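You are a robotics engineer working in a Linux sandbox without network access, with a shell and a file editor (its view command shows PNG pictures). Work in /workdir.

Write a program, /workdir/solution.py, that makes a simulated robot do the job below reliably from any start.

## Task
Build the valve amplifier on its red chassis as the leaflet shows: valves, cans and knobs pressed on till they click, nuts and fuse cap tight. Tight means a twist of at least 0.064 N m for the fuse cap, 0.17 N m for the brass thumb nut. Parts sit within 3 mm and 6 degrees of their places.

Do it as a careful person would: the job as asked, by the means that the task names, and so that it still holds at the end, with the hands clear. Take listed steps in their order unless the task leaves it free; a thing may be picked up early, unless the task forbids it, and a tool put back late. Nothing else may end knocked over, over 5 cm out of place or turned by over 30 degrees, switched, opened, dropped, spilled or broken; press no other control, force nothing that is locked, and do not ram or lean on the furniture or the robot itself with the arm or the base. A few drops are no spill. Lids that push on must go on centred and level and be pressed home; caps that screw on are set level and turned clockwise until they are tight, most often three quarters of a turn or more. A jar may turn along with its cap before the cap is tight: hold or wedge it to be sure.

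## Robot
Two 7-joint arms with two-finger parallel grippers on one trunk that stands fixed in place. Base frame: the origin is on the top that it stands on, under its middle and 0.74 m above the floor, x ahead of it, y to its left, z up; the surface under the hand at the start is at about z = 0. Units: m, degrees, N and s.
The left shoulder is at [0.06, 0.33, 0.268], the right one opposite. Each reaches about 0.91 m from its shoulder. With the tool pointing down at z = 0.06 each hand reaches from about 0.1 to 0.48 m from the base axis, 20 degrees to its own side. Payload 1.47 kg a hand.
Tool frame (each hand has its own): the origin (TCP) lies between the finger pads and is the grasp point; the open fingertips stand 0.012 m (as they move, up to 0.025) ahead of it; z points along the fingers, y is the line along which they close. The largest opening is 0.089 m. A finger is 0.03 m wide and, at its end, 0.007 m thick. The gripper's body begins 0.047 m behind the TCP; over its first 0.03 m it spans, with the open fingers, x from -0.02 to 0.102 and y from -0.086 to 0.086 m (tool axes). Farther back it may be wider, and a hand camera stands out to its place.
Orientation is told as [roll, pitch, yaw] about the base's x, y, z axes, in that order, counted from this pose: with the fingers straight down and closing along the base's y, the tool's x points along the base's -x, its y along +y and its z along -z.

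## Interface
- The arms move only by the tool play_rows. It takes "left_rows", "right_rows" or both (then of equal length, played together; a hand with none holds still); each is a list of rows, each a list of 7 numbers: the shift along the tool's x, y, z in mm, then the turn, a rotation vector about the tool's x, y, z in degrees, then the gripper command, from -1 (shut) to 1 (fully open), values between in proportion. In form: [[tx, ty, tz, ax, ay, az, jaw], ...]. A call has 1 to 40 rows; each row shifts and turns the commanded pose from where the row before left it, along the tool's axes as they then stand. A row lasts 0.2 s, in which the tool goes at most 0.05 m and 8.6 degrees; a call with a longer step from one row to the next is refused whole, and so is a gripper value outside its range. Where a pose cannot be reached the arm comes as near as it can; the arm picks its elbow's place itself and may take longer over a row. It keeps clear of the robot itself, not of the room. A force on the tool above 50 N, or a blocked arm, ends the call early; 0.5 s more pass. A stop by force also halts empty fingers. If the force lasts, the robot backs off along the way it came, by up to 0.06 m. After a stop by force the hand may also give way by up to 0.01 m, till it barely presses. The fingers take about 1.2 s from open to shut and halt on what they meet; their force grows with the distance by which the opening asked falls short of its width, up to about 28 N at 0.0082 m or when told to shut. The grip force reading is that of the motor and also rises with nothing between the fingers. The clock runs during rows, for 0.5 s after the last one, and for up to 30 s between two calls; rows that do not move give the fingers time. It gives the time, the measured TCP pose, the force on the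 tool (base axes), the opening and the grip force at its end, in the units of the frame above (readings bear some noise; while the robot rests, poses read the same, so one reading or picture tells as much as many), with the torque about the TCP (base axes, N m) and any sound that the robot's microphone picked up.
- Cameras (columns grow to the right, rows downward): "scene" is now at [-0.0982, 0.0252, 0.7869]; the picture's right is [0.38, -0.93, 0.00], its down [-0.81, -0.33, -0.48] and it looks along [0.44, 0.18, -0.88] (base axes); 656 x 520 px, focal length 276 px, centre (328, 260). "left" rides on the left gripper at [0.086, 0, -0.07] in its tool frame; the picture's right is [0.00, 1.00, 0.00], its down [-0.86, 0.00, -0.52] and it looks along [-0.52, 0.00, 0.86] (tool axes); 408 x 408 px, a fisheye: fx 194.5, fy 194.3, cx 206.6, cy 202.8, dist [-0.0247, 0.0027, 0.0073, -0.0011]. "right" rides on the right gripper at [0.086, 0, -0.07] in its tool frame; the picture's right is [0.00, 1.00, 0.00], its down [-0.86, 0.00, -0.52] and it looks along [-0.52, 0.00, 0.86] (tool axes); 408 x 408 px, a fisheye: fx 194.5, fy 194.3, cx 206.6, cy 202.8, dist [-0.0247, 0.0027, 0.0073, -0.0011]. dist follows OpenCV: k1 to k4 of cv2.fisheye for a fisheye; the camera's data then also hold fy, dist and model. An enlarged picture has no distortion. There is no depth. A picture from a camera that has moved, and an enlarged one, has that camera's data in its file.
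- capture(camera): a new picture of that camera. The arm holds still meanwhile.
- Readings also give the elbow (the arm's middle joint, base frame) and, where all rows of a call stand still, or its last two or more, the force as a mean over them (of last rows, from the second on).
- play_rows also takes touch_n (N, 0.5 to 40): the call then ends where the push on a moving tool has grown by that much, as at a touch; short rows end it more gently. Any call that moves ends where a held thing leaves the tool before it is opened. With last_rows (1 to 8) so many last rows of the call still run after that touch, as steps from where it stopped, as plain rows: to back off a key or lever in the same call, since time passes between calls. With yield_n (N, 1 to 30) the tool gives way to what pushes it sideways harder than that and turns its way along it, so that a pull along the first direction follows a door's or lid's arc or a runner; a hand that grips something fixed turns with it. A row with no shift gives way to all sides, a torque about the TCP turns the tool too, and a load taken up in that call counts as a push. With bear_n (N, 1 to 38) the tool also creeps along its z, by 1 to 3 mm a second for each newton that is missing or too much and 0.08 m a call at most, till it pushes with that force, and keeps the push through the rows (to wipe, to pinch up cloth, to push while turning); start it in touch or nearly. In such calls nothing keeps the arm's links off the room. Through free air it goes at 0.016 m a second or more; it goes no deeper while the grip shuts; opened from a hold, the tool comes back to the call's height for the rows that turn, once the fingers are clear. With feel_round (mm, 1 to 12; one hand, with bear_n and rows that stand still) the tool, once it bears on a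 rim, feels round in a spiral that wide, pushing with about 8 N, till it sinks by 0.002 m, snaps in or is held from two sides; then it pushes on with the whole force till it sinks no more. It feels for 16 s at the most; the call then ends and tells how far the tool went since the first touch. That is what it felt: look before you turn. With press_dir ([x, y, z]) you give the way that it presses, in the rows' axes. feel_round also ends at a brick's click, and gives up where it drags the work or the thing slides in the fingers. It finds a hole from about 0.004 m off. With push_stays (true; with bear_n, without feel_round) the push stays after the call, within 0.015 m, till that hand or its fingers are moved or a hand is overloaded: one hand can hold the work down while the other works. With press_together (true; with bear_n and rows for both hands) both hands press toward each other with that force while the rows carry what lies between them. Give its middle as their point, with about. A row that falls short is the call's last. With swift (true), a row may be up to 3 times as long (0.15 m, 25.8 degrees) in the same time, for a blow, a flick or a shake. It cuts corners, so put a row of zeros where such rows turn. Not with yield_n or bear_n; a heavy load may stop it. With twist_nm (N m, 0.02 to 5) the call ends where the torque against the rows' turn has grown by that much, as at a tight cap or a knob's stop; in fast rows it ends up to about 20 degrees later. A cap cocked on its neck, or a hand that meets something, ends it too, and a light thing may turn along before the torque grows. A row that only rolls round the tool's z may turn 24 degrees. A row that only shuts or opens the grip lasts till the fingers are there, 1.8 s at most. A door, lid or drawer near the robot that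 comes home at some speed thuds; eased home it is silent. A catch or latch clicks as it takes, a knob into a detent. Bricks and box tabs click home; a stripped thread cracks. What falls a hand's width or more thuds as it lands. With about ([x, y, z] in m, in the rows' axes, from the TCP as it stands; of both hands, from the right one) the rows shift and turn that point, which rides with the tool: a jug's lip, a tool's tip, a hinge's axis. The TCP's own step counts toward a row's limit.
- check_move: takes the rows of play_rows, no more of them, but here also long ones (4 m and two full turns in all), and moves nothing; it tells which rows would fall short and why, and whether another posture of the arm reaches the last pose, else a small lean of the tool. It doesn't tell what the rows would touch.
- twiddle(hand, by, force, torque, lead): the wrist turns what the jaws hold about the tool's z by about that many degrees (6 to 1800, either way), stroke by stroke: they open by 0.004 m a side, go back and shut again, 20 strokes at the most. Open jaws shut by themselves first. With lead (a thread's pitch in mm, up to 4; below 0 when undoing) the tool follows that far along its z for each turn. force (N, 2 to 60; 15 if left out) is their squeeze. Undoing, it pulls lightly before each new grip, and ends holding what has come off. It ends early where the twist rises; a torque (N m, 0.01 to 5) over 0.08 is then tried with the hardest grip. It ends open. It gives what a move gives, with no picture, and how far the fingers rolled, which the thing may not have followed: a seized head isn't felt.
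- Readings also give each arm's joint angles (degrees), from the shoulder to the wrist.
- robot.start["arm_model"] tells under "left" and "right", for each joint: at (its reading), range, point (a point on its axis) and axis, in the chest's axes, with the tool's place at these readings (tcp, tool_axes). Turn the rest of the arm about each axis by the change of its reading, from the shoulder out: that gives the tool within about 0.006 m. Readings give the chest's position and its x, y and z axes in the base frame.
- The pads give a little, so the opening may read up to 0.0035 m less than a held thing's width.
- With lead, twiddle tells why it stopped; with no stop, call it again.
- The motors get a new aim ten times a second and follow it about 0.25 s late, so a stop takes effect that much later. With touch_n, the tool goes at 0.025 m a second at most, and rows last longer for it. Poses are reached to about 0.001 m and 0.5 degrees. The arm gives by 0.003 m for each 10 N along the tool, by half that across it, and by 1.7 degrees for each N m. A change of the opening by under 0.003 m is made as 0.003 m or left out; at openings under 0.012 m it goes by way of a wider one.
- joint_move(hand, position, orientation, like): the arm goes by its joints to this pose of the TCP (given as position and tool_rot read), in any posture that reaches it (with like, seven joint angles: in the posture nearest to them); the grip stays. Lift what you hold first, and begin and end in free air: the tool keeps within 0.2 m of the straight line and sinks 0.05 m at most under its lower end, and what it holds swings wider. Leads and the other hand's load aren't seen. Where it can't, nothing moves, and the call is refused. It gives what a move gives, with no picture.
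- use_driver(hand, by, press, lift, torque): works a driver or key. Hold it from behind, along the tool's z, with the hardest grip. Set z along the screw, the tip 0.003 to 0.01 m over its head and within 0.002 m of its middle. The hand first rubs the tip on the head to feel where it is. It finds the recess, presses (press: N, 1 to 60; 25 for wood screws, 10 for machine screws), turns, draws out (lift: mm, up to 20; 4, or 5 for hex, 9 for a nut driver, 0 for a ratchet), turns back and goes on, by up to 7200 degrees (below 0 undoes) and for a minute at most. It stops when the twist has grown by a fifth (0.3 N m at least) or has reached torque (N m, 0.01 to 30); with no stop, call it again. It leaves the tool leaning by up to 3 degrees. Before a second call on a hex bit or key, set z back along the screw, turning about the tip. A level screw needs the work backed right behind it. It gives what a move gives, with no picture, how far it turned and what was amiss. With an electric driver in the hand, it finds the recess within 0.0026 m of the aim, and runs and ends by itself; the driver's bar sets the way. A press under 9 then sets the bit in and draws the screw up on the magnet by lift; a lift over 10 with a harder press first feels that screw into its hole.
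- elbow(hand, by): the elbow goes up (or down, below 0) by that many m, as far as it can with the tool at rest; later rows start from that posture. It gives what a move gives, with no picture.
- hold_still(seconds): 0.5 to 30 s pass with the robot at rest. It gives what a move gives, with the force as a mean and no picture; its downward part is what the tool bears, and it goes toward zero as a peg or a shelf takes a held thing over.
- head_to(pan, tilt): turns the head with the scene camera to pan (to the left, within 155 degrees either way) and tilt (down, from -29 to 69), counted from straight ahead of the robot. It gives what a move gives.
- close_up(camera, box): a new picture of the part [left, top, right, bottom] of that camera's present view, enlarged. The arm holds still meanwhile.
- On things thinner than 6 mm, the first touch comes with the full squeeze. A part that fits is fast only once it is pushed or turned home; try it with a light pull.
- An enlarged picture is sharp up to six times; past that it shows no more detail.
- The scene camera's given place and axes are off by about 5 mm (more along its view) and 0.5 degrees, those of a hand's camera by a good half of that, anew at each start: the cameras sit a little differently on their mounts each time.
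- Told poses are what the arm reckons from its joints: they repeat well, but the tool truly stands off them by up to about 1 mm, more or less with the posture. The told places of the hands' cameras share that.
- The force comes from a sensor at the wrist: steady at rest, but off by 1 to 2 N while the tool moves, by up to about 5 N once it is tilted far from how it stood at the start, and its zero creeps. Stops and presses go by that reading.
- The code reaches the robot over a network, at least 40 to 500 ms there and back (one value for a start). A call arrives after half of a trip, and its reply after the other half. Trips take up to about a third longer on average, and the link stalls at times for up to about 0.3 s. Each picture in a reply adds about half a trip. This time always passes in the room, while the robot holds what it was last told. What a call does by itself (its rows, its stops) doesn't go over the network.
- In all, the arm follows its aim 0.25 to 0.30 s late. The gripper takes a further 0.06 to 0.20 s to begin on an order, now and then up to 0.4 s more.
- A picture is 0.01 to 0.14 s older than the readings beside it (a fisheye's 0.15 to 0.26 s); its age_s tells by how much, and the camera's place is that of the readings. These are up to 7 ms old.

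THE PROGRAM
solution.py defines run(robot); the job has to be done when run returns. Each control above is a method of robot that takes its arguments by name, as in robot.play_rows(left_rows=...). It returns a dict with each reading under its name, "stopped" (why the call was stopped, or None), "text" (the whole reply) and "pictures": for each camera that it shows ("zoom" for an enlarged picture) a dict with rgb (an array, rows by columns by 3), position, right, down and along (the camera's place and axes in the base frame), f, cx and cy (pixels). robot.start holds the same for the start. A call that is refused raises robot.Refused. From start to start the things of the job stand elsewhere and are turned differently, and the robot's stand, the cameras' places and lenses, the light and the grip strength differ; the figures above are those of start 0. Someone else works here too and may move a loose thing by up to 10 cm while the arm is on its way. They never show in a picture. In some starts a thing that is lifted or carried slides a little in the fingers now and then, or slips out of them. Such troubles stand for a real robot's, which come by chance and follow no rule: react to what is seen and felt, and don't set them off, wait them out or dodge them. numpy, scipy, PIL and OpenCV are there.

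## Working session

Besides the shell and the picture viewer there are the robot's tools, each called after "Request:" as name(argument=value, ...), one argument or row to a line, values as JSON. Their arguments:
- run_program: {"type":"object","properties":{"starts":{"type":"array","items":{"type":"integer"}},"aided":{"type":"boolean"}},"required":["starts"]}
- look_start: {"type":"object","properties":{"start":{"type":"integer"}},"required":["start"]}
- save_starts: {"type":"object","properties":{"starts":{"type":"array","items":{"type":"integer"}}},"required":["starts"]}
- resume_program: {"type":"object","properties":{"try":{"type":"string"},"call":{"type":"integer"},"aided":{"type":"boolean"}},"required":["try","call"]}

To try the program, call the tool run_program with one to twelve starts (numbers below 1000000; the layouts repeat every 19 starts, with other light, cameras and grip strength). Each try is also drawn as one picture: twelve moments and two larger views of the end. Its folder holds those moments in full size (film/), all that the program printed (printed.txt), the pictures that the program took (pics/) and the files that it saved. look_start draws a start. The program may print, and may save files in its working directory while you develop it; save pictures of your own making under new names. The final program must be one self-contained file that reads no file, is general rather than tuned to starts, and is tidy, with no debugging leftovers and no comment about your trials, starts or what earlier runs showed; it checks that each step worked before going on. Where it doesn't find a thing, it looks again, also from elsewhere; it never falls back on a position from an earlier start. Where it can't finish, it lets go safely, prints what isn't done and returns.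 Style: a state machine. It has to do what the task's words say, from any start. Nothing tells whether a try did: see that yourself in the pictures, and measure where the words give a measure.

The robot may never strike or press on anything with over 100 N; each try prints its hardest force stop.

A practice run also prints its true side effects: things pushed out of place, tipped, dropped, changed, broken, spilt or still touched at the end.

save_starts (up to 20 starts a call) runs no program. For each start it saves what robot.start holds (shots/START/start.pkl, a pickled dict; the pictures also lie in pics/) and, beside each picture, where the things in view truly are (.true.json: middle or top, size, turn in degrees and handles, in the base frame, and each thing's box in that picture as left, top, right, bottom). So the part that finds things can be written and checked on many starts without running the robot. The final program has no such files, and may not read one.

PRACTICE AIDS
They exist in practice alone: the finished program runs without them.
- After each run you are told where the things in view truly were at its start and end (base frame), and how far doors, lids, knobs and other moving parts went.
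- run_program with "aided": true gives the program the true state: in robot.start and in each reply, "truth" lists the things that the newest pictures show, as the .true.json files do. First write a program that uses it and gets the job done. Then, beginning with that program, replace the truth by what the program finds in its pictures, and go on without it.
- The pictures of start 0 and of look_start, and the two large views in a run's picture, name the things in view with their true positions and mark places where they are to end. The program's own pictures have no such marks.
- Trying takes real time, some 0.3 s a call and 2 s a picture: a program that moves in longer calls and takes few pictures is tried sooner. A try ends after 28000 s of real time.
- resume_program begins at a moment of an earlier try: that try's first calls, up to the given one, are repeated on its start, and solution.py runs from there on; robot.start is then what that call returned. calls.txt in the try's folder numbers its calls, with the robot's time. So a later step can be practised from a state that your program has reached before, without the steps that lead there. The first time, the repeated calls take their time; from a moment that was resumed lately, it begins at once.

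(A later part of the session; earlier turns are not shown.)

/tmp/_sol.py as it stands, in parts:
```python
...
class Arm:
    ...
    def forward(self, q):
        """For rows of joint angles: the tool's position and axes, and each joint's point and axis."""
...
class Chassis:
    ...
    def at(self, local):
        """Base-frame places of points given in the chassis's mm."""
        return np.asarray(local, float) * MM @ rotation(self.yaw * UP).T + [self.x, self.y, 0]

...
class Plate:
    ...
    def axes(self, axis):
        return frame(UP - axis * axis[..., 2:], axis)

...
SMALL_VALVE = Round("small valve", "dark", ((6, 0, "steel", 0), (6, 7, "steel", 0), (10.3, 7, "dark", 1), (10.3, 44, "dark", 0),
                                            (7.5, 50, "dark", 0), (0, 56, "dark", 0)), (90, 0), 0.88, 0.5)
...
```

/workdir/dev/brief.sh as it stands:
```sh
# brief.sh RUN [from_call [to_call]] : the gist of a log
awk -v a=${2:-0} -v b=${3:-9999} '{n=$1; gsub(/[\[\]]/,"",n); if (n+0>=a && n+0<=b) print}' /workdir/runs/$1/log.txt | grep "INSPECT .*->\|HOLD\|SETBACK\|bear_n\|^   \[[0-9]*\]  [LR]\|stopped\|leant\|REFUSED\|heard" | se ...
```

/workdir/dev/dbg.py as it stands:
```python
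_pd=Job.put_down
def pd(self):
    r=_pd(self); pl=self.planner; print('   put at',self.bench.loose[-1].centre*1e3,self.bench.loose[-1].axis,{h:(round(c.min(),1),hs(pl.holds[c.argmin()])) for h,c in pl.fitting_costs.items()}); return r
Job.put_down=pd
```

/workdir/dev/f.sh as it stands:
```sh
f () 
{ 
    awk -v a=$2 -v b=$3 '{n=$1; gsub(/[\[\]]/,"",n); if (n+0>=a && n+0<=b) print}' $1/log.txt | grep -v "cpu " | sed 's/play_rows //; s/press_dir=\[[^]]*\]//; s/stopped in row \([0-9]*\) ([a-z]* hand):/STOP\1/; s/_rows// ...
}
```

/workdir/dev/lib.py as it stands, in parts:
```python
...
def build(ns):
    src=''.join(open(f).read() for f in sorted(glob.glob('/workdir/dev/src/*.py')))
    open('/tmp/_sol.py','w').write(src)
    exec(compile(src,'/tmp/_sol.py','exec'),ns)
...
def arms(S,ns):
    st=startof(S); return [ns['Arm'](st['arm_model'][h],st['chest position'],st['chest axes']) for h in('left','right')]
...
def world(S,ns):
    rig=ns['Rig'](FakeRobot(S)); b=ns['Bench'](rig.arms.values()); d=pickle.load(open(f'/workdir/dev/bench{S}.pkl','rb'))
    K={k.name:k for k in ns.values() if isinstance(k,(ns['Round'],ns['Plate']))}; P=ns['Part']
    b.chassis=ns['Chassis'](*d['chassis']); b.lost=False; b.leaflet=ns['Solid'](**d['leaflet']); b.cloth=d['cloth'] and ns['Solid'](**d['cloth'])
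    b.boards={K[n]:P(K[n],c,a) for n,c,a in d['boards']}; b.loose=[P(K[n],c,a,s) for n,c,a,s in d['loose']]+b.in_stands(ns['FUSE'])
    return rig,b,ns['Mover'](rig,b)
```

```bash
cd /workdir/runs; . ../dev/f.sh; f 028_start127 130 266 300 | grep -v "close_up\|check_move\|swift\|== \(CHOOSE\|RECOVER\|INSPECT\|PICK\)" | sed 's/ q\[[^]]*\]//' | cut -c1-215 | head -70
```

```text
130 188.9 left=6 touch_n=4  L [379.4,244.9,119.9] [-0.2,0.4,160.0] F[0.1,-0.3,-0.4] T[0.06,0.02,0.01] w29.6/27.9
131 193.0 left=3 bear_n=28  feel_round=4  L [379.2,244.2,104.0] [-0.1,0.0,159.8] F[-0.8,-0.6,1.1] T[0.09,-0.06,0.0] w29.6/27.4 the left tool went since the first touch: [-0.0001, 0.0, -0.0081] heard: snap STOP3 it s
132 194.3 left=1  L [379.2,244.2,104.0] [-0.1,0.0,159.8] F[-0.1,-0.4,0.2] T[0.07,-0.01,0.01] w39.3/0.0
133 195.4 left=2  L [379.4,244.1,154.2] [-0.1,0.1,159.8] F[0.2,-0.2,0.0] T[0.03,0.02,0.0] w39.3/0.1
   [139] INSPECT small valve [222.7 313.6  13.3] -> [222.9 313.1  11.3] [-0.98, -0.18, -0.07] s1.36 err[-0.1  0.1  0.3] tilt 94/90
   [139] == CLEAR_WAY first small valve
   [139] SETBACK the fingers cannot get at the small valve
140 208.8 left=3  L [243.9,302.9,213.5] [0.1,-0.1,-40.4] F[0.0,-0.2,-0.2] T[0.04,0.0,0.01] w39.3/0.0
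   [146] INSPECT small valve [345.1 529.4  20.9] -> [345.7 529.8  19.5] [0.9, 0.44, -0.01] s1.22 err[ 0.7  0.8 -0.5] tilt 91/90
149 220.4 left=12 touch_n=4  L [325.4,524.4,38.3] [-9.8,0.8,25.9] F[0.0,-0.4,0.0] T[0.07,0.01,0.0] w36.0/0.2
150 221.9 left=1  L [325.5,524.4,38.3] [-9.8,0.8,25.9] F[-0.1,-0.4,-0.1] T[0.06,0.0,0.01] w0.0/21.3
   [150] SETBACK the fingers did not close on the part as they should
151 223.0 left=1  L [325.5,524.4,38.3] [-9.8,0.8,25.9] F[0.0,-0.5,-0.1] T[0.07,0.01,0.01] w8.1/0.1
152 224.3 left=3  L [325.5,525.0,97.5] [-9.7,0.7,25.9] F[0.2,-0.3,-0.6] T[0.04,0.03,0.0] w8.1/0.0
   [158] INSPECT small valve [345.7 529.8  19.5] -> None
   [164] INSPECT small valve [222.9 313.1  11.3] -> [222.5 312.5  11.1] [-0.98, -0.18, -0.05] s1.30 err[-0.5 -0.5  0.1] tilt 93/90
   [164] == CLEAR_WAY first small valve
   [164] SETBACK the fingers cannot get at the small valve
165 239.3 left=3  L [210.5,362.5,243.5] [-0.3,-0.1,-34.3] F[0.1,-0.6,-0.1] T[0.1,0.01,0.01] w8.1/0.1
   [171] INSPECT small valve [222.5 312.5  11.1] -> [222.3 312.3  10.3] [-0.99, -0.17, 0.0] s1.31 err[-0.7 -0.7 -0.7] tilt 90/90
   [181] == CLEAR_WAY first small valve
   [181] SETBACK the fingers cannot get at the small valve
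   [187] INSPECT small valve [222.3 312.3  10.3] -> [222.4 312.5  10.8] [-0.98, -0.18, -0.02] s1.20 err[-0.6 -0.5 -0.2] tilt 91/90
   [187] == CLEAR_WAY first small valve
   [187] SETBACK the fingers cannot get at the small valve
188 262.4 left=3  L [209.4,361.2,242.7] [-0.1,-0.1,-35.3] F[-0.1,-0.5,0.2] T[0.08,-0.01,0.01] w8.1/0.1
   [194] INSPECT small valve [222.4 312.5  10.8] -> [223.  312.6  11.6] [-0.97, -0.21, -0.09] s1.38 err[-0.  -0.4  0.6] tilt 95/90
   [194] == CLEAR_WAY first small valve
   [194] SETBACK the fingers cannot get at the small valve
   [200] INSPECT small valve [223.  312.6  11.6] -> [222.6 313.1  11.3] [-0.98, -0.17, -0.07] s1.33 err[-0.4  0.1  0.3] tilt 94/90
203 283.9 left=13 touch_n=4  L [215.0,324.1,59.0] [30.4,-9.0,-177.6] F[-0.1,-0.3,1.1] T[0.07,0.0,-0.05] w28.9/0.1 STOP6 the force on the tool changed by as much as was asked
   [203] SETBACK the fingers met something on their way to the part
204 285.3 left=3  L [214.9,323.8,119.2] [30.2,-8.9,-177.6] F[0.3,-0.3,0.3] T[0.06,0.03,-0.06] w28.9/0.1
   [210] INSPECT small valve [222.6 313.1  11.3] -> [223.1 312.8  11.3] [-0.98, -0.19, -0.06] s1.30 err[ 0.1 -0.2  0.3] tilt 94/90
   [210] == CLEAR_WAY first small valve
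   [210] SETBACK the fingers cannot get at the small valve
   [216] INSPECT small valve [223.1 312.8  11.3] -> [222.5 312.9  11.2] [-0.98, -0.17, -0.06] s1.33 err[-0.5 -0.1  0.2] tilt 93/90
   [216] == CLEAR_WAY first small valve
   [216] SETBACK the fingers cannot get at the small valve
217 305.3 left=3  L [248.5,307.4,211.7] [-0.2,0.1,-37.6] F[0.2,-0.6,0.3] T[0.09,0.03,0.01] w28.9/0.0
   [223] INSPECT small valve [222.5 312.9  11.2] -> [222.7 312.7  11. ] [-0.99, -0.17, 0.02] s1.32 err[-0.3 -0.3 -0. ] tilt 89/90
   [225] SETBACK the right hand did not get there: STOP17 the arm was blocked (arm near the other arm); the commanded pose is now the measured one
   [231] INSPECT small valve [222.7 312.7  11. ] -> [222.7 312.8  11.5] [-0.98, -0.21, -0.08] s1.37 err[-0.3 -0.2  0.5] tilt 94/90
234 335.9 left=13 touch_n=4  L [209.1,323.3,58.0] [30.2,-8.6,-175.8] F[-0.1,0.0,0.7] T[0.05,-0.01,-0.04] w28.9/0.1 stops so far: 1 STOP6 the force on the tool changed by as much as was asked
   [234] SETBACK the fingers met something on their way to the part
235 337.0 left=2  L [208.7,322.7,117.7] [30.0,-8.5,-175.7] F[0.1,-0.5,0.2] T[0.07,0.0,-0.04] w28.9/0.0 stops so far: 1
   [241] INSPECT small valve [222.7 312.8  11.5] -> [222.6 312.8  11.3] [-0.98, -0.17, -0.06] s1.32 err[-0.4 -0.2  0.3] tilt 94/90
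   [241] == CLEAR_WAY first small valve
   [241] SETBACK the fingers cannot get at the small valve
   [247] INSPECT small valve [222.6 312.8  11.3] -> [222.8 312.9  11. ] [-0.99, -0.16, 0.02] s1.32 err[-0.2 -0.1  0. ] tilt 89/90
253 364.6 left=11 touch_n=4  L [221.7,326.2,53.6] [1.3,40.0,100.2] F[0.3,-0.5,0.4] T[0.09,0.04,-0.05] w72.0/0.0 stops so far: 1
254 366.5 left=1  L [221.7,326.2,53.6] [1.3,40.0,100.2] F[0.5,-0.6,0.4] T[0.1,0.06,-0.07] w0.0/22.7 stops so far: 1
   [254] SETBACK the fingers did not close on the part as they should
255 367.8 left=1  L [221.7,326.2,53.5] [1.3,40.0,100.2] F[0.6,-0.4,0.3] T[0.07,0.07,-0.08] w8.1/0.1 stops so far: 1
256 368.9 left=2  L [220.4,325.9,113.0] [1.2,39.8,100.2] F[0.6,-0.5,0.2] T[0.06,0.07,-0.09] w8.1/0.1 stops so far: 1
   [262] INSPECT small valve [222.8 312.9  11. ] -> [222.7 312.7  11.5] [-0.98, -0.2, -0.08] s1.39 err[-0.3 -0.3  0.5] tilt 95/90
265 384.3 left=13 touch_n=4  L [208.8,322.8,58.8] [30.1,-8.6,-175.7] F[0.4,-0.2,1.1] T[0.04,0.03,-0.06] w28.9/0.2 stops so far: 1 STOP6 the force on the tool changed by as much as was asked
   [265] SETBACK the fingers met something on their way to the part
266 385.4 left=2  L [208.3,322.0,118.5] [29.9,-8.5,-175.6] F[0.2,-0.7,0.1] T[0.08,0.01,-0.05] w28.9/0.0 stops so far: 1
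   [266] == FINISH first small valve
```

```bash
cd /workdir/dev; cat src/35_vision.py
```

```text
# ---------------------------------------------------------------------------------------------- seeing

RANDOM = np.random.default_rng(0)


def tones(colours):
    """Brightness, yellowness, and redness beside the run from blue to yellow, all as logarithms."""
    red, green, blue = np.moveaxis(np.log(colours + 4), -1, 0)
    return np.stack([green, green - blue, red - green - 0.55 * (green - blue)], -1)


def likeness(values, colour):
    """From 0 to 1, how well tones fit a colour, given by its name or by its numbers in the table.
    Yellow counts as light, so that wood in shadow does not pass for a dark part."""
    values = values + values[..., 1:2] * np.float32([1.5, 0, 0])
    ranges = COLOUR_RANGES[list(COLOURS).index(colour) if isinstance(colour, str) else colour]
    inside = np.minimum(values - ranges[..., 0], ranges[..., 1] - values) * np.float32([3, 10, 14])
    return np.clip(np.minimum(np.minimum(inside[..., 0], inside[..., 1]), inside[..., 2]) + 0.5, 0, 1)


class View:
    """Pictures taken from one place, laid together on a square of a plane (by default a level one)."""

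    def __init__(self, pictures, camera, middle, half, step, axes=np.eye(3)):
        self.eye, self.step, self.axes = true_place(pictures[0], camera.error)[0], step, axes
        self.corner = middle - axes @ [half, half, 0]
        span = step * np.arange(2 * half / step)
        points = lattice(span, span, 0.0) @ axes.T + self.corner
        colours, depth = np.zeros(points.shape, np.float32), np.full(points.shape[:2], -np.inf)
        for picture in pictures:
            new, inside = resample(picture, camera.error, points)
            both = (inside > 0) & (depth > 0)
            if both.sum() > 500:
                new *= colours[both].sum() / new[both].sum()
            colours[inside > depth] = new[inside > depth]
            depth = np.maximum(depth, inside)
        self.colours = colours
        self.seen = (depth > 1).astype(np.uint8)
        self.levels = {}
        self.wood = self.wood_tones(camera.wood)

    def wood_tones(self, usual):
        """The tones of the bench top in this light, judged from what shows of it and of the mats."""
        values = tones(blurred(self.colours, 2))[::4, ::4][self.seen[::4, ::4] > 0]
        values = np.vstack([values, values + [0.25, 0.56, 0.08]])
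        values = values[(np.abs(values - usual) < [0.6, 0.13, 0.08]).all(1)]
        return np.float32(np.median(np.vstack([values, np.tile(usual, (300, 1))]), 0))

    def pixels(self, points):
        """Where points show, as (column, row)."""
        eye = np.float32((self.eye - self.corner) @ self.axes / self.step)
        rays = (np.float32(points) - np.float32(self.eye)) @ np.float32(self.axes)
        scale = eye[2] / np.maximum(-rays[..., 2], np.float32(0.005))
        return np.stack([rays[..., k] * scale + eye[k] for k in (1, 0)], -1)

    def hide(self, points):
        """Marks what lies behind the hull of the points as not seen."""
        points = points[(self.eye - points) @ self.axes[:, 2] > 0.005]
        if len(points):
            cv2.fillConvexPoly(self.seen, cv2.convexHull(np.clip(self.pixels(points), -2e4, 2e4).astype(np.int32)), 0)

    def shows(self, colour, points, blur):
        """From -1 to 1, how well the colour fits at each of a lattice of points; nought where they are not seen."""
        pixels = self.pixels(points)
        return (2 * likeness(sampled(self.at_level(blur)[0], pixels), colour) - 1) * sampled(self.seen, pixels)

    def line_field(self):
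        """The strength and doubled direction of the edges, each counted against those round it."""
        values = tones(blurred(self.colours, max(0.8, 0.4 * MM / self.step)))
        du, dv = (cv2.Sobel(values, -1, *order, scale=MM / self.step / 8) * np.float32([1, 2, 2]) for order in ((1, 0), (0, 1)))
        uu, uv, vv = (du * du).sum(-1), (du * dv).sum(-1), (dv * dv).sum(-1)
        scale = np.sqrt((uu + vv + 1e-6) * (blurred(uu + vv, 2.5 * MM / self.step) + 0.004))
        return np.stack([uu - vv, 2 * uv], -1) / scale[..., None]

    def at_level(self, blur):
        """The tones and the line field, softened."""
        if blur not in self.levels:
            sigma = blur / self.step
            self.levels[blur] = tones(blurred(self.colours, sigma)) - self.wood, blurred(self.line_field(), sigma)
        return self.levels[blur]


def sampled(image, pixels):
    return cv2.remap(image, pixels, None, cv2.INTER_LINEAR if image.dtype == np.float32 else cv2.INTER_NEAREST)


def agreement(kind, centres, axes, views, blur, by_colour=1.0):
    """For each pose of the kind, how well its lines and colours show in the views."""
    sums, weights = np.zeros((2, 3, len(centres)))
    for view in views:
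        own, (points, across, outline, faces, colours) = kind.showing(axes, unit(view.eye - centres))
        points, beside, faces = (view.pixels(some @ np.float32(np.swapaxes(own, 1, 2)) + np.float32(centres[:, None]))
                                 for some in (points, points + (2 * MM + blur) * across, faces))
        values, lines = view.at_level(blur)
        (u, v), (even, odd) = np.moveaxis(beside - points, -1, 0), np.moveaxis(sampled(lines, points), -1, 0)
        for k, (value, weight) in enumerate((
                ((even * (u * u - v * v) + odd * 2 * u * v) / (u * u + v * v + 1e-6), sampled(view.seen, points)),
                (likeness(sampled(values, faces), colours), sampled(view.seen, faces)),
                (likeness(sampled(values, beside), kind.colour), sampled(view.seen, beside) * outline))):
            sums[k] += (value * weight).mean(1)
            weights[k] += weight.mean(1)
    return np.array([1, by_colour, -0.7 * by_colour]) @ (sums / (weights + 0.1)) * (weights[0] / len(views)) ** 0.35


def refine(kind, measure, centres, axes, blur, rounds, turning=2.5):
    """Moves each pose uphill by trying others round it."""
    for k in range(rounds):
        size = 1.3 * blur * 0.5 ** (k / rounds)
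        shifts, turns = (np.concatenate([some, -some], 1) for some in RANDOM.normal(0, size, (2, len(centres), 24, 3)))
        tried_centres = centres[:, None] + shifts * [1, 1, 1.5]
        tried_axes = unit(axes[:, None] + turns * turning / kind.length)
        scores = measure(tried_centres.reshape(-1, 3), tried_axes.reshape(-1, 3), blur).reshape(-1, 48)
        weights = np.maximum(np.argsort(np.argsort(scores), 1) - 41, 0)[..., None] / 21
        centres, axes = (tried_centres * weights).sum(1), unit((tried_axes * weights).sum(1))
    return centres, axes, measure(centres, axes, blur)


def distinct(centres, axes, scores, count, apart):
    """The best poses, no two of them alike."""
    scores, chosen = scores.copy(), []
    while len(chosen) < count and np.isfinite(scores.max()):
        chosen.append(best := scores.argmax())
        near = np.linalg.norm(centres - centres[best], axis=1) < apart
        scores[near & (axes @ axes[best] > 0.85)] = -np.inf
        scores[near] -= 0.1
    return centres[chosen], axes[chosen]


def square(middle, half, step, z):
    span = np.arange(-half, half, step)
    return lattice(middle[0] + span, middle[1] + span, z)


class Patch:
    """A square of the bench: views of it, and the heights of the things in it on which parts may rest."""

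    def __init__(self, views, middle, half, supports=(), barred=()):
        self.views, self.middle, self.half = views, middle * [1, 1, 0], half
        self.spots = square(middle, half + 0.05, 0.002, 0)
        self.relief = np.zeros(self.spots.shape[:2])
        for solid, top in [(solid, solid.centre[2] + solid.half[2]) for solid in supports] + [(solid, 1) for solid in barred]:
            self.relief = np.maximum(self.relief, top * (solid.distance(self.spots + solid.centre[2] * UP) < -0.003))

    def holds(self, part):
        return np.abs(part.centre - self.middle)[:2].max() < self.half

    def ground(self, points):
        cells = np.clip(np.rint((points - self.spots[0, 0]) / 0.002), 0, len(self.relief) - 1).astype(int)
        return self.relief[cells[..., 0], cells[..., 1]]

    def afloat(self, kind, centres, axes):
        """How far each pose is above what lies under it."""
        points = centres[:, None] + kind.underside(axes)
        return (points[..., 2] - self.ground(points)).min(1)

    def round_guesses(self, kind):
        """Poses of the kind strewn over the places where its colour stands out."""
        spots = square(self.middle, self.half, 0.002, 0.012)
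        spots[..., 2] += np.minimum(self.ground(spots), DECK * MM)
        seen = sum(sampled(view.seen, view.pixels(spots)) for view in self.views)
        shows = (seen + sum(view.shows(kind.colour, spots, 2 * MM) for view in self.views)) / np.maximum(2 * seen, 1)
        weight = np.clip(blurred(shows, 2) - np.maximum(blurred(shows, 12), 0.2), 0, 0.3) + 1e-6
        count = int(np.clip(100 * weight.sum(), 3000, 20000))
        centres = spots.reshape(-1, 3)[spread_over(weight.ravel(), count)] + RANDOM.normal(0, 2 * MM, (count, 3))
        tilts = np.radians(RANDOM.choice([*kind.rests, kind.rests[0]], count))[:, None]
        axes = heading(RANDOM.uniform(0, 360, count)) * np.sin(tilts) + UP * np.cos(tilts)
        return centres - self.afloat(kind, centres, axes)[:, None] * UP, axes

    def rectangles(self, colour, length, width, z):
        """For each heading the place where such a rectangle is best filled with the colour; the best first."""
        spots = square(self.middle, self.half + 0.1, 0.004, z)
        shows = np.float32(sum(view.shows(colour, spots, 2 * MM) for view in self.views))
        offsets, found = square([0, 0], 0.182, 0.004, 0), []
        for yaw in np.arange(0, 180, 2.0):
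            inside = (np.abs(offsets @ rotation(yaw * UP)) < [length / 2, width / 2, 1]).all(-1)
            match = cv2.filter2D(shows, -1, np.float32(inside / inside.sum()), borderType=cv2.BORDER_CONSTANT)
            found += [(match.max(), spots.reshape(-1, 3)[match.argmax()], yaw + turn) for turn in (0, 180)]
        return sorted(found, key=lambda option: -option[0])

    def plate_guesses(self, kind):
        length, width = (np.array(kind.size[:2]) - 2 * kind.rim) * MM
        _, centres, yaws = zip(*self.rectangles(kind.colour, length, width, 0.018 if kind is GUARD else BOARD / 2))
        return np.array(centres), heading(np.array(yaws))

    def measure(self, kind, centres, axes, blur):
        """For each pose, its agreement with the views, less a toll if the kind is unlikely to rest so."""
        afloat = self.afloat(kind, centres, axes)
        toll = np.maximum(afloat - (0.01 if kind is GUARD else 0.003), 0) / 0.04 + np.maximum(-afloat - 0.001, 0) / 0.012
        toll += kind.doubt * np.clip(4 * np.abs(axes[:, 2]) - 1.2, 0, 1)
        toll += np.maximum(angle_between(axes, UP) - max(kind.rests) - 30, 0) / 60
        return agreement(kind, centres, axes, self.views, blur) - toll

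    def settled(self, part):
        """The part stood upright if it leans less than it could without falling, and lifted out of its ground."""
        kind, centres, axes = part.kind, part.centre[None], part.axis[None]
        if abs(part.axis[2]) > (0.93 if kind.length > 4 * kind.radius else 0.985):
            centres, axes, _ = refine(kind, partial(self.measure, kind), centres, np.sign(axes * UP), 0.6 * MM, 8, 0)
        return replace(part, centre=centres[0] - np.clip(self.afloat(kind, centres, axes)[0], -0.0015, 0) * UP, axis=axes[0])

    def candidates(self, kind, expected=()):
        """The likeliest poses of the kind, with those to which the expected parts lead; the best first."""
        measure = partial(self.measure, kind)
        centres, axes = self.round_guesses(kind) if isinstance(kind, Round) else self.plate_guesses(kind)
        scores = np.concatenate([measure(centres[k:k + 1000], axes[k:k + 1000], 2 * MM) for k in range(0, len(axes), 1000)])
        count = 10 if isinstance(kind, Round) and self.half > 0.1 else 3
        centres, axes = distinct(centres, axes, scores, 3 * count, 0.012)
        centres, axes = distinct(*refine(kind, measure, centres, axes, 2 * MM, 6), count, 0.008)
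        centres = np.vstack([centres, centres, *(part.centre for part in expected)])
        axes = np.vstack([axes, -axes, *(part.axis for part in expected)])
        centres, axes = distinct(*refine(kind, measure, centres, axes, MM, 10), count + 2 + len(expected), 0.005)
        found = [Part(kind, *pose) for pose in zip(*refine(kind, measure, centres, axes, 0.5 * MM, 8))]
        return sorted(found, key=lambda part: -part.score)

    def cloth(self):
        """A box round the green cloth, as far as it shows; or None."""
        spots = square(self.middle, self.half, 0.003, 0.015)
        green = np.uint8(sum(view.shows("green", spots, 2 * MM) for view in self.views) > 0.5)
        labels = cv2.connectedComponents(cv2.morphologyEx(green, cv2.MORPH_OPEN, disc(2)))[1]
        sizes = np.bincount(labels.ravel(), labels.ravel() > 0)
        if sizes.max() < 150:
            return None
        (x, y), size, yaw = cv2.minAreaRect(np.float32(spots[labels == sizes.argmax()][:, :2]))
        return box([x, y, 0.015], [*np.subtract(size, 0.015), 0.03], yaw)


def find_leaflet(view):
    """The leaflet as a solid that leans back from its foot, a 42 cm line between wood and paper; or None."""
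    along, depth = grid(np.linspace(-0.205, 0.205, 28), [0.004, 0.01])
    ends, back = grid([-1, 1], [0.004, 0.008, 0.012, 0.016])
    paper = np.r_[np.c_[depth, along], np.c_[back, 0.204 * ends]] @ np.eye(2, 3)
    wood = np.r_[np.c_[-depth, along], np.c_[back, 0.218 * ends]] @ np.eye(2, 3)
    x, y = grid(np.arange(0.36, 0.62, 0.003), np.arange(0.05, 0.35, 0.006))
    feet, best = np.c_[x, y, 0 * x], (0.3, None, None)
    for yaw in np.arange(-20, 21.0):
        inner, outer = (feet[:, None] + some @ rotation(yaw * UP).T for some in (paper, wood))
        scores = (view.shows("wood", outer, MM) + view.shows("cream", inner, MM) - view.shows("wood", inner, MM)).mean(1) / 3
        best = max(best, (scores.max(), feet[scores.argmax()], yaw), key=lambda option: option[0])
    if best[1] is None:
        return None
    axes = rotation(best[2] * UP) @ rotation([0, 24, 0])
    return Solid(best[1] + axes @ [0.05, 0, 0.14], axes, np.array([0.05, 0.215, 0.165]))
```

```bash
cd /workdir/runs; . ../dev/f.sh; f 028_start127 247 254 420 | grep -v close_up;  f 028_start127 200 203 420 | grep -v close_up; f 028_start127 223 226 520 | grep -v close_up; sed -n 250,253p 028_start127/calls.txt | cut -c1-300; echo; f 028_start133 148 175 400 | grep -v "close_up\|== " | cut -c1-330
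```

```text
   [247] INSPECT small valve [222.6 312.8  11.3] -> [222.8 312.9  11. ] [-0.99, -0.16, 0.02] s1.32 err[-0.2 -0.1  0. ] tilt 89/90
   [247] == PICK first small valve
248 351.5 check_move right=26 left=26  right hand would fall short: row 16, 17 (row 16: the arm would meet the other arm; short by 0.011 m and 1.0 degrees; no clear posture reaches the last pose from here; it does with the tool turned by [9.0, 12.0, 0.0] degrees about the base axes)
249 358.1 left=7 swift=True  L [379.7,647.8,279.3] [-0.2,-0.3,-135.2] F[-0.5,-0.2,0.3] T[0.01,-0.07,0.0] w28.9/0.1 q[-38,-5,-7,114,-1,71,1] stops so far: 1
250 358.1 check_move right=26  right hand would fall short: row 16, 17 (row 16: the arm would meet the other arm; short by 0.011 m and 1.0 degrees; another posture of the arm reaches the last pose)
251 358.1 check_move left=18  every row is in reach
252 361.7 left=12 swift=True  L [221.0,325.8,57.1] [1.3,40.1,100.2] F[0.9,-0.3,0.2] T[0.06,0.09,-0.1] w72.0/0.1 q[-10,-34,-43,180,13,51,-133] stops so far: 1
253 364.6 left=11 touch_n=4  L [221.7,326.2,53.6] [1.3,40.0,100.2] F[0.3,-0.5,0.4] T[0.09,0.04,-0.05] w72.0/0.0 q[-8,-33,-44,180,13,50,-134] stops so far: 1
254 366.5 left=1  L [221.7,326.2,53.6] [1.3,40.0,100.2] F[0.5,-0.6,0.4] T[0.1,0.06,-0.07] w0.0/22.7 q[-8,-33,-44,180,13,50,-134] stops so far: 1
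   [254] SETBACK the fingers did not close on the part as they should
   [254] == RECOVER first small valve
   [200] INSPECT small valve [223.  312.6  11.6] -> [222.6 313.1  11.3] [-0.98, -0.17, -0.07] s1.33 err[-0.4  0.1  0.3] tilt 94/90
   [200] == PICK first small valve
201 275.0 check_move left=18  every row is in reach
202 282.0 left=12 swift=True  L [214.6,323.5,69.1] [30.4,-9.0,-177.7] F[0.1,-0.4,0.2] T[0.07,-0.01,-0.02] w28.9/0.1 q[-16,-34,-16,177,17,59,-35]
203 283.9 left=13 touch_n=4  L [215.0,324.1,59.0] [30.4,-9.0,-177.6] F[-0.1,-0.3,1.1] T[0.07,0.0,-0.05] w28.9/0.1 q[-15,-31,-17,177,18,55,-37] STOP6 the force on the tool changed by as much as was asked
   [203] SETBACK the fingers met something on their way to the part
   [203] == RECOVER first small valve
   [223] INSPECT small valve [222.5 312.9  11.2] -> [222.7 312.7  11. ] [-0.99, -0.17, 0.02] s1.32 err[-0.3 -0.3 -0. ] tilt 89/90
   [223] == PICK first small valve
224 310.4 check_move right=26 left=26  every row is in reach
225 318.7 right=21 left=21 swift=True  L [377.7,648.1,281.2] [0.0,0.2,-135.1] F[0.1,-0.4,0.2] T[0.07,0.0,0.0] w28.9/0.1 q[-40,-6,-4,114,0,71,0] R [255.8,295.5,206.4] [2.9,-0.1,102.9] F[-2.8,2.0,-0.9] T[-0.25,-0.2,0.0] w72.0/0.0 q[49,48,44,60,-28,83,162] the left upper arm leant on something, up to 18 N stops so far: 1 STOP17 the arm was blocked (arm near the other arm)
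   [225] SETBACK the right hand did not get there: STOP17 the arm was blocked (arm near the other arm); the commanded pose is now the measured one
   [225] == RECOVER first small valve
   [225] == CHOOSE first small valve
   [225] == INSPECT first small valve
226 318.7 check_move left=16 right=16  every row is in reach
250 358.3 s check_move
251 358.5 s check_move
252 361.7 s play_rows
253 364.6 s play_rows

149 263.8 check_move left=7  every row is in reach
150 267.2 left=7 swift=True  L [291.5,360.5,143.7] [-0.2,-0.2,145.1] F[0.6,0.1,-0.2] T[-0.01,0.09,-0.01] w30.2/0.0 q[2,-46,-10,168,-9,58,-35]
   [151] INSPECT small valve [336.2 410.9  20.4] -> [336.1 411.1  19.3] [0.25, -0.97, -0.0] s1.18 err[ 0.1 -0.9  0.3] tilt 90/90
152 267.2 check_move left=16  every row is in reach
153 272.8 left=11 swift=True  L [340.1,396.1,69.8] [-0.2,44.9,-75.6] F[-0.1,0.0,0.3] T[-0.04,-0.05,-0.01] w36.4/0.0 q[-36,2,49,151,-46,63,153]
154 276.8 left=10 touch_n=4  L [331.4,401.8,49.5] [0.2,45.2,-75.4] F[0.5,-0.3,-0.3] T[0.07,0.04,0.05] w36.4/0.0 q[-39,6,51,152,-52,62,159] the left wrist leant on something, up to 57 N hardest press of base, trunk or arm so far: 57 N stops so far: 1 STOP10 the arm was blocked (hand on something outside)
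   [154] SETBACK the fingers met something on their way to the part
155 278.3 left=3  L [331.2,401.7,109.5] [0.2,45.1,-75.4] F[0.4,0.2,0.2] T[-0.03,0.01,0.04] w36.4/0.0 q[-36,-13,50,154,-35,61,140] hardest press of base, trunk or arm so far: 57 N stops so far: 1
156 278.3 check_move left=9  every row is in reach
157 281.5 left=9 swift=True  L [292.1,361.1,143.1] [0.1,0.1,144.4] F[0.2,0.2,0.1] T[-0.03,0.02,-0.01] w36.4/0.1 q[2,-46,-11,168,-9,58,-36] hardest press of base, trunk or arm so far: 57 N stops so far: 1
159 281.5 check_move left=7  every row is in reach
160 285.0 left=7 swift=True  L [271.9,433.2,143.6] [0.0,0.1,-115.5] F[0.2,-0.1,-0.2] T[0.01,0.03,-0.01] w36.4/0.1 q[-28,-45,2,168,2,57,37] hardest press of base, trunk or arm so far: 57 N stops so far: 1
   [161] INSPECT small valve [336.1 411.1  19.3] -> [336.2 411.1  19.3] [0.26, -0.96, -0.0] s1.14 err[ 0.2 -0.9  0.3] tilt 90/90
162 285.0 check_move left=12  every row is in reach
163 290.1 left=7 swift=True  L [340.2,396.6,69.2] [-0.4,45.3,-74.9] F[0.1,0.1,-0.5] T[0.04,-0.01,0.01] w36.4/0.0 q[-60,7,73,150,-50,67,157] hardest press of base, trunk or arm so far: 57 N stops so far: 1
164 293.7 left=10 touch_n=4  L [334.1,403.7,53.7] [1.0,45.9,-74.0] F[0.3,-0.1,-0.2] T[0.04,0.01,0.04] w36.4/0.0 q[-56,12,68,151,-56,68,162] the left wrist leant on something, up to 54 N hardest press of base, trunk or arm so far: 57 N stops so far: 2 STOP10 the arm was blocked (hand on something outside)
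   [164] SETBACK the fingers met something on their way to the part
165 295.2 left=3  L [334.2,404.2,113.8] [1.1,45.8,-73.9] F[-0.1,0.2,-0.5] T[0.04,-0.03,0.0] w36.4/0.0 q[-51,-19,65,154,-29,59,136] hardest press of base, trunk or arm so far: 57 N stops so far: 2
166 295.2 check_move left=13  every row is in reach
167 299.3 left=13 swift=True  L [398.3,389.8,143.0] [0.0,-0.1,66.2] F[0.6,-0.1,-0.2] T[0.02,0.08,-0.02] w36.4/0.0 q[-10,-18,0,150,0,48,-124] hardest press of base, trunk or arm so far: 57 N stops so far: 2
169 299.3 check_move left=15  every row is in reach
170 304.3 left=15 swift=True  L [380.4,462.9,143.0] [-0.3,0.3,-34.0] F[0.8,-0.3,-0.2] T[0.05,0.12,-0.02] w36.4/0.1 q[-54,-19,31,149,13,49,113] hardest press of base, trunk or arm so far: 57 N stops so far: 2
   [171] INSPECT small valve [336.2 411.1  19.3] -> [336.  410.4  19.4] [0.26, -0.97, -0.01] s1.17 err[ 0.  -1.6  0.4] tilt 91/90
172 304.3 check_move left=12  every row is in reach
173 309.0 left=6 swift=True  L [338.9,432.0,72.7] [-19.6,0.4,-75.2] F[0.3,0.3,-0.2] T[-0.05,0.05,-0.01] w28.4/0.1 q[-50,-2,31,146,-1,56,87] hardest press of base, trunk or arm so far: 57 N stops so far: 2
174 312.1 left=11 touch_n=4  L [337.4,433.6,40.5] [-20.1,0.4,-75.2] F[0.5,0.0,-0.2] T[-0.02,0.07,-0.03] w28.4/0.0 q[-49,4,30,146,-5,50,90] hardest press of base, trunk or arm so far: 57 N stops so far: 2
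175 313.8 left=1  L [337.5,433.5,40.6] [-20.2,0.9,-75.2] F[0.3,-0.1,0.0] T[-0.02,0.05,-0.03] w20.9/28.0 q[-49,4,30,146,-6,50,90] hardest press of base, trunk or arm so far: 57 N stops so far: 2
```

```bash
cd /workdir/dev; cat > p3.py <<'E'
from lib import *
build(globals()); G=globals()
np.set_printoptions(precision=1,suppress=True,linewidth=200)
rig,b,m=world(108,G)
A=rig.arms['left']; print(A.low,A.high); print((A.points*1e3).round(),A.axes.round(2).tolist(),A.at)
q=np.array([[-39,6,51,152,-52,62,159.],[-56,12,68,151,-56,68,162]])
p,R,P,ax=A.forward(q); print(p*1e3); print((P[:,3:]*1e3).round(),ax[:,4:].round(2).tolist())
print('tool frame',[((P[i,3:]-p[i])@R[i]*1e3).round().tolist() for i in (0,1)],[(ax[i,5]@R[i]).round(2).tolist() for i in (0,1)])
c=Chassis(.291,.205,-158.5); post=c.at([[-118,-5,153],[118,-5,153]]); print(post*1e3,[((post-p[i])@R[i]*1e3).round().tolist() for i in (0,1)])
print(b.chassis,[(p.kind.name,p.centre*1e3,p.axis.round(2).tolist()) for p in b.loose if p.kind is SMALL_VALVE])
E
python p3.py; V=1 python sim.py 108 | sed -n 4,5p
```

```text
[-175. -116. -175.   -3. -175.  -95. -175.] [175. 118. 175. 181. 175. 178. 175.]
[[ 60. 330. 268.]
 [ 60. 330. 268.]
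 [-33. 242. 532.]
 [ 11. 261. 553.]
 [325. 415. 588.]
 [325. 415. 588.]
 [392. 450. 491.]] [[0.0, 0.0, -1.0], [-0.69, 0.72, 0.0], [0.32, 0.3, -0.9], [-0.45, 0.88, 0.14], [-0.88, -0.46, 0.12], [-0.47, 0.88, 0.0], [-0.0, -0.0, 1.0]] [-43.6 -25.9  18.4 121.8   8.   82.9 152. ]
[[336.3 401.3  52.5]
 [333.8 403.7  53. ]]
[[[135. 338. 556.]
  [337. 272. 276.]
  [337. 272. 276.]
  [361. 298. 158.]]

 [[145. 369. 551.]
  [342. 274. 276.]
  [342. 274. 276.]
  [361. 299. 157.]]] [[[-0.39, 0.16, 0.91], [0.83, 0.48, 0.27], [0.17, -0.69, 0.71]], [[-0.37, 0.25, 0.89], [0.86, 0.45, 0.23], [0.18, -0.7, 0.69]]]
tool frame [[[352.0, -201.0, -365.0], [71.0, -27.0, -247.0], [71.0, -27.0, -247.0], [-0.0, -0.0, -150.0]], [[370.0, -188.0, -335.0], [72.0, -24.0, -247.0], [72.0, -24.0, -247.0], [-0.0, -0.0, -150.0]]] [[0.36, 0.93, 0.0], [0.31, 0.95, 0.0]]
[[399.  252.9 153. ]
 [179.4 166.4 153. ]] [[[-42.0, 25.0, -184.0], [-58.0, -209.0, -207.0]], [[-41.0, 25.0, -186.0], [-58.0, -210.0, -207.0]]]
Chassis(x=np.float64(0.3035370180456799), y=np.float64(0.22720612511539648), yaw=np.float64(15.55894980419415)) [('small valve', array([223.3, 313.3,  10.5]), [-0.99, -0.16, 0.02]), ('small valve', array([346.2, 529.7,  18.8]), [0.9, 0.43, -0.02])]
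108 first small valve  pick R end lean1 | put_down | pick R phi-90[-32,-2] lean0 | pass_over phi0[7,44] | fit lean0 | t=194 cpu=16
108 second small valve  pick L phi90[-36,-6] lean1 | pass_over phi-0[2,39] | fit lean0 | t=238 cpu=20
```

```bash
cd /workdir; bash dev/brief.sh 028_start125 115 135; echo; bash dev/brief.sh 028_start128 275 302; echo; bash dev/brief.sh 028_start133 736 765; echo; bash dev/brief.sh 028_start135 248 268;echo; bash dev/brief.sh 028_start130 255 264
```

```text
   [120] HOLD phi-0[1,38]x-0  err[ 0.1 -0.2 -0.7] tilt 0/0
122 178.1 3 bear_n=28  feel_round=4  R [268.4,151.0,116.9] [-1.0,-0.6,-51.5] F[-3.5,-8.8,9.5] T[-0.42,0.1,-0.03] w29.7/27.8 : [-0.0014, 0.0037, -0.0039]
123 180.7 10 bear_n=38   R [265.2,157.6,113.5] [-1.1,0.3,-51.2] F[-12.3,-14.3,37.1] T[-0.66,0.68,-0.11] w29.9/28.2
   [124] HOLD phi-0[1,38]x-0  err[-1.1  2.2 -2.5] tilt 1/14
   [124] SETBACK the part did not go home
   [126] HOLD phi-0[1,38]x-0  err[-1.6  1.5 -3.3] tilt 0/14
   [132] HOLD phi10[-3,38]x-3  err[-1.   0.9 -0.7] tilt 0/4
134 194.6 3 bear_n=28  feel_round=5  R [269.1,148.7,110.7] [0.6,10.8,129.9] F[-0.8,-0.1,0.3] T[0.06,-0.14,0.04] w29.7/27.8 : [-0.0003, 0.0015, -0.0078] heard: snap STOP3 sank

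   [277]  R phi90[-14,16]x-1
   [283] HOLD phi90[-14,16]x-1  err[ 0.3 -1.4 -1.4] tilt 90/0
285 499.5 12 bear_n=3   R [271.6,225.5,169.3] [0.1,1.1,-90.4] F[-0.9,1.8,1.4] T[0.24,0.1,-0.1] w37.7/27.2
286 502.3 3 bear_n=6  feel_round=4  R [271.4,225.3,162.5] [0.2,0.5,-90.3] F[0.5,0.4,-0.3] T[0.1,0.08,0.0] w38.1/27.4 : [-0.0003, -0.0001, -0.0069] STOP3 sank
287 505.9 14 bear_n=6   R [271.3,225.4,162.4] [0.2,0.8,-90.2] F[-0.6,-2.7,5.3] T[0.11,0.14,-0.02] w38.1/27.8
288 509.6 14 bear_n=6   R [270.8,225.0,158.4] [0.2,-0.2,-90.0] F[-0.3,-0.2,1.0] T[-0.38,0.11,0.08] w38.1/27.6
   [289] HOLD phi90[-14,16]x-1  err[-0.1 -1.  -1. ] tilt 90/3
   [289] SETBACK the part did not go home
   [291] HOLD phi90[-14,16]x-1  err[ 0.2 -1.  -1.8] tilt 90/3
   [297] HOLD phi90[-14,16]x-1  err[ 0.2 -0.7 -1.3] tilt 90/2
299 525.8 12 bear_n=3   R [271.4,225.5,164.2] [-0.1,0.6,-90.2] F[-1.3,-2.5,2.2] T[0.06,0.04,-0.02] w38.1/27.6
300 532.4 3 bear_n=6  feel_round=5  R [270.8,226.0,153.0] [0.3,-2.8,-90.0] F[0.8,1.4,-0.2] T[0.0,0.13,0.01] w37.7/27.3 : [-0.0007, 0.0003, -0.0113] STOP3 sank

   [739] INSPECT knob [213.1 369.9  13.3] -> [212.7 370.9  12.2] [-0.01, -1.0, 0.08] s1.54 err[-0.3 -0.1  1.2] tilt 85/86
   [743] SETBACK the fingers did not close on the part as they should
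   [751] INSPECT knob [212.7 370.9  12.2] -> [212.6 371.2  12.1] [-0.02, -1.0, 0.07] s1.50 err[-0.4  0.2  1.1] tilt 86/86
   [756]  L phi-45[-28,19]x-17
759 1471.6 13 touch_n=4  L [240.0,-60.5,44.9] [-0.1,44.7,45.0] F[-0.2,0.5,0.0] T[-0.06,-0.05,0.05] w22.0/28.0 hardest press of base, trunk or arm so far: 57 N stops so far: 2 STOP12 the force on the tool changed by as much as was 

   [251] INSPECT screening can [309.6 536.8  22.9] -> [309.8 537.1  23.3] [0.79, 0.62, 0.0] s1.79 err[-0.2  0.1  0.3] tilt 90/90
254 406.8 13 touch_n=4  L [310.9,538.3,60.3] [-0.1,0.2,-141.9] F[-0.2,-0.2,1.1] T[0.06,0.01,-0.01] w44.5/0.1 STOP7 the force on the tool changed by as much as was asked
   [254] SETBACK the fingers met something on their way to the part
   [261] INSPECT screening can [309.8 537.1  23.3] -> [297.9 562.9  23.5] [0.71, 0.7, 0.01] s1.83 err[-1.1 -0.1  0.5] tilt 90/90
   [267] INSPECT screening can [297.9 562.9  23.5] -> [297.9 562.9  23.3] [0.71, 0.71, 0.0] s1.98 err[-1.1 -0.1  0.3] tilt 90/90

   [260] HOLD phi0[7,44]x-1  err[-0.3 -0.1 -0.7] tilt 0/1
262 490.3 3 bear_n=28  feel_round=4  R [319.1,205.3,104.4] [-0.5,1.7,-152.8] F[7.1,5.6,6.5] T[0.17,-0.33,-0.02] w27.7/27.7 : [-0.0015, -0.0014, -0.0004]
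263 491.9 10 bear_n=38   R [319.5,206.0,99.6] [-0.3,1.4,-152.9] F[0.9,3.0,-3.1] T[0.03,-0.04,0.01] w27.7/27.7 heard: snap stops so far: 1, the hardest at 50 N STOP4 the force on the tool passed its limit at 50 N (the readings are 
```

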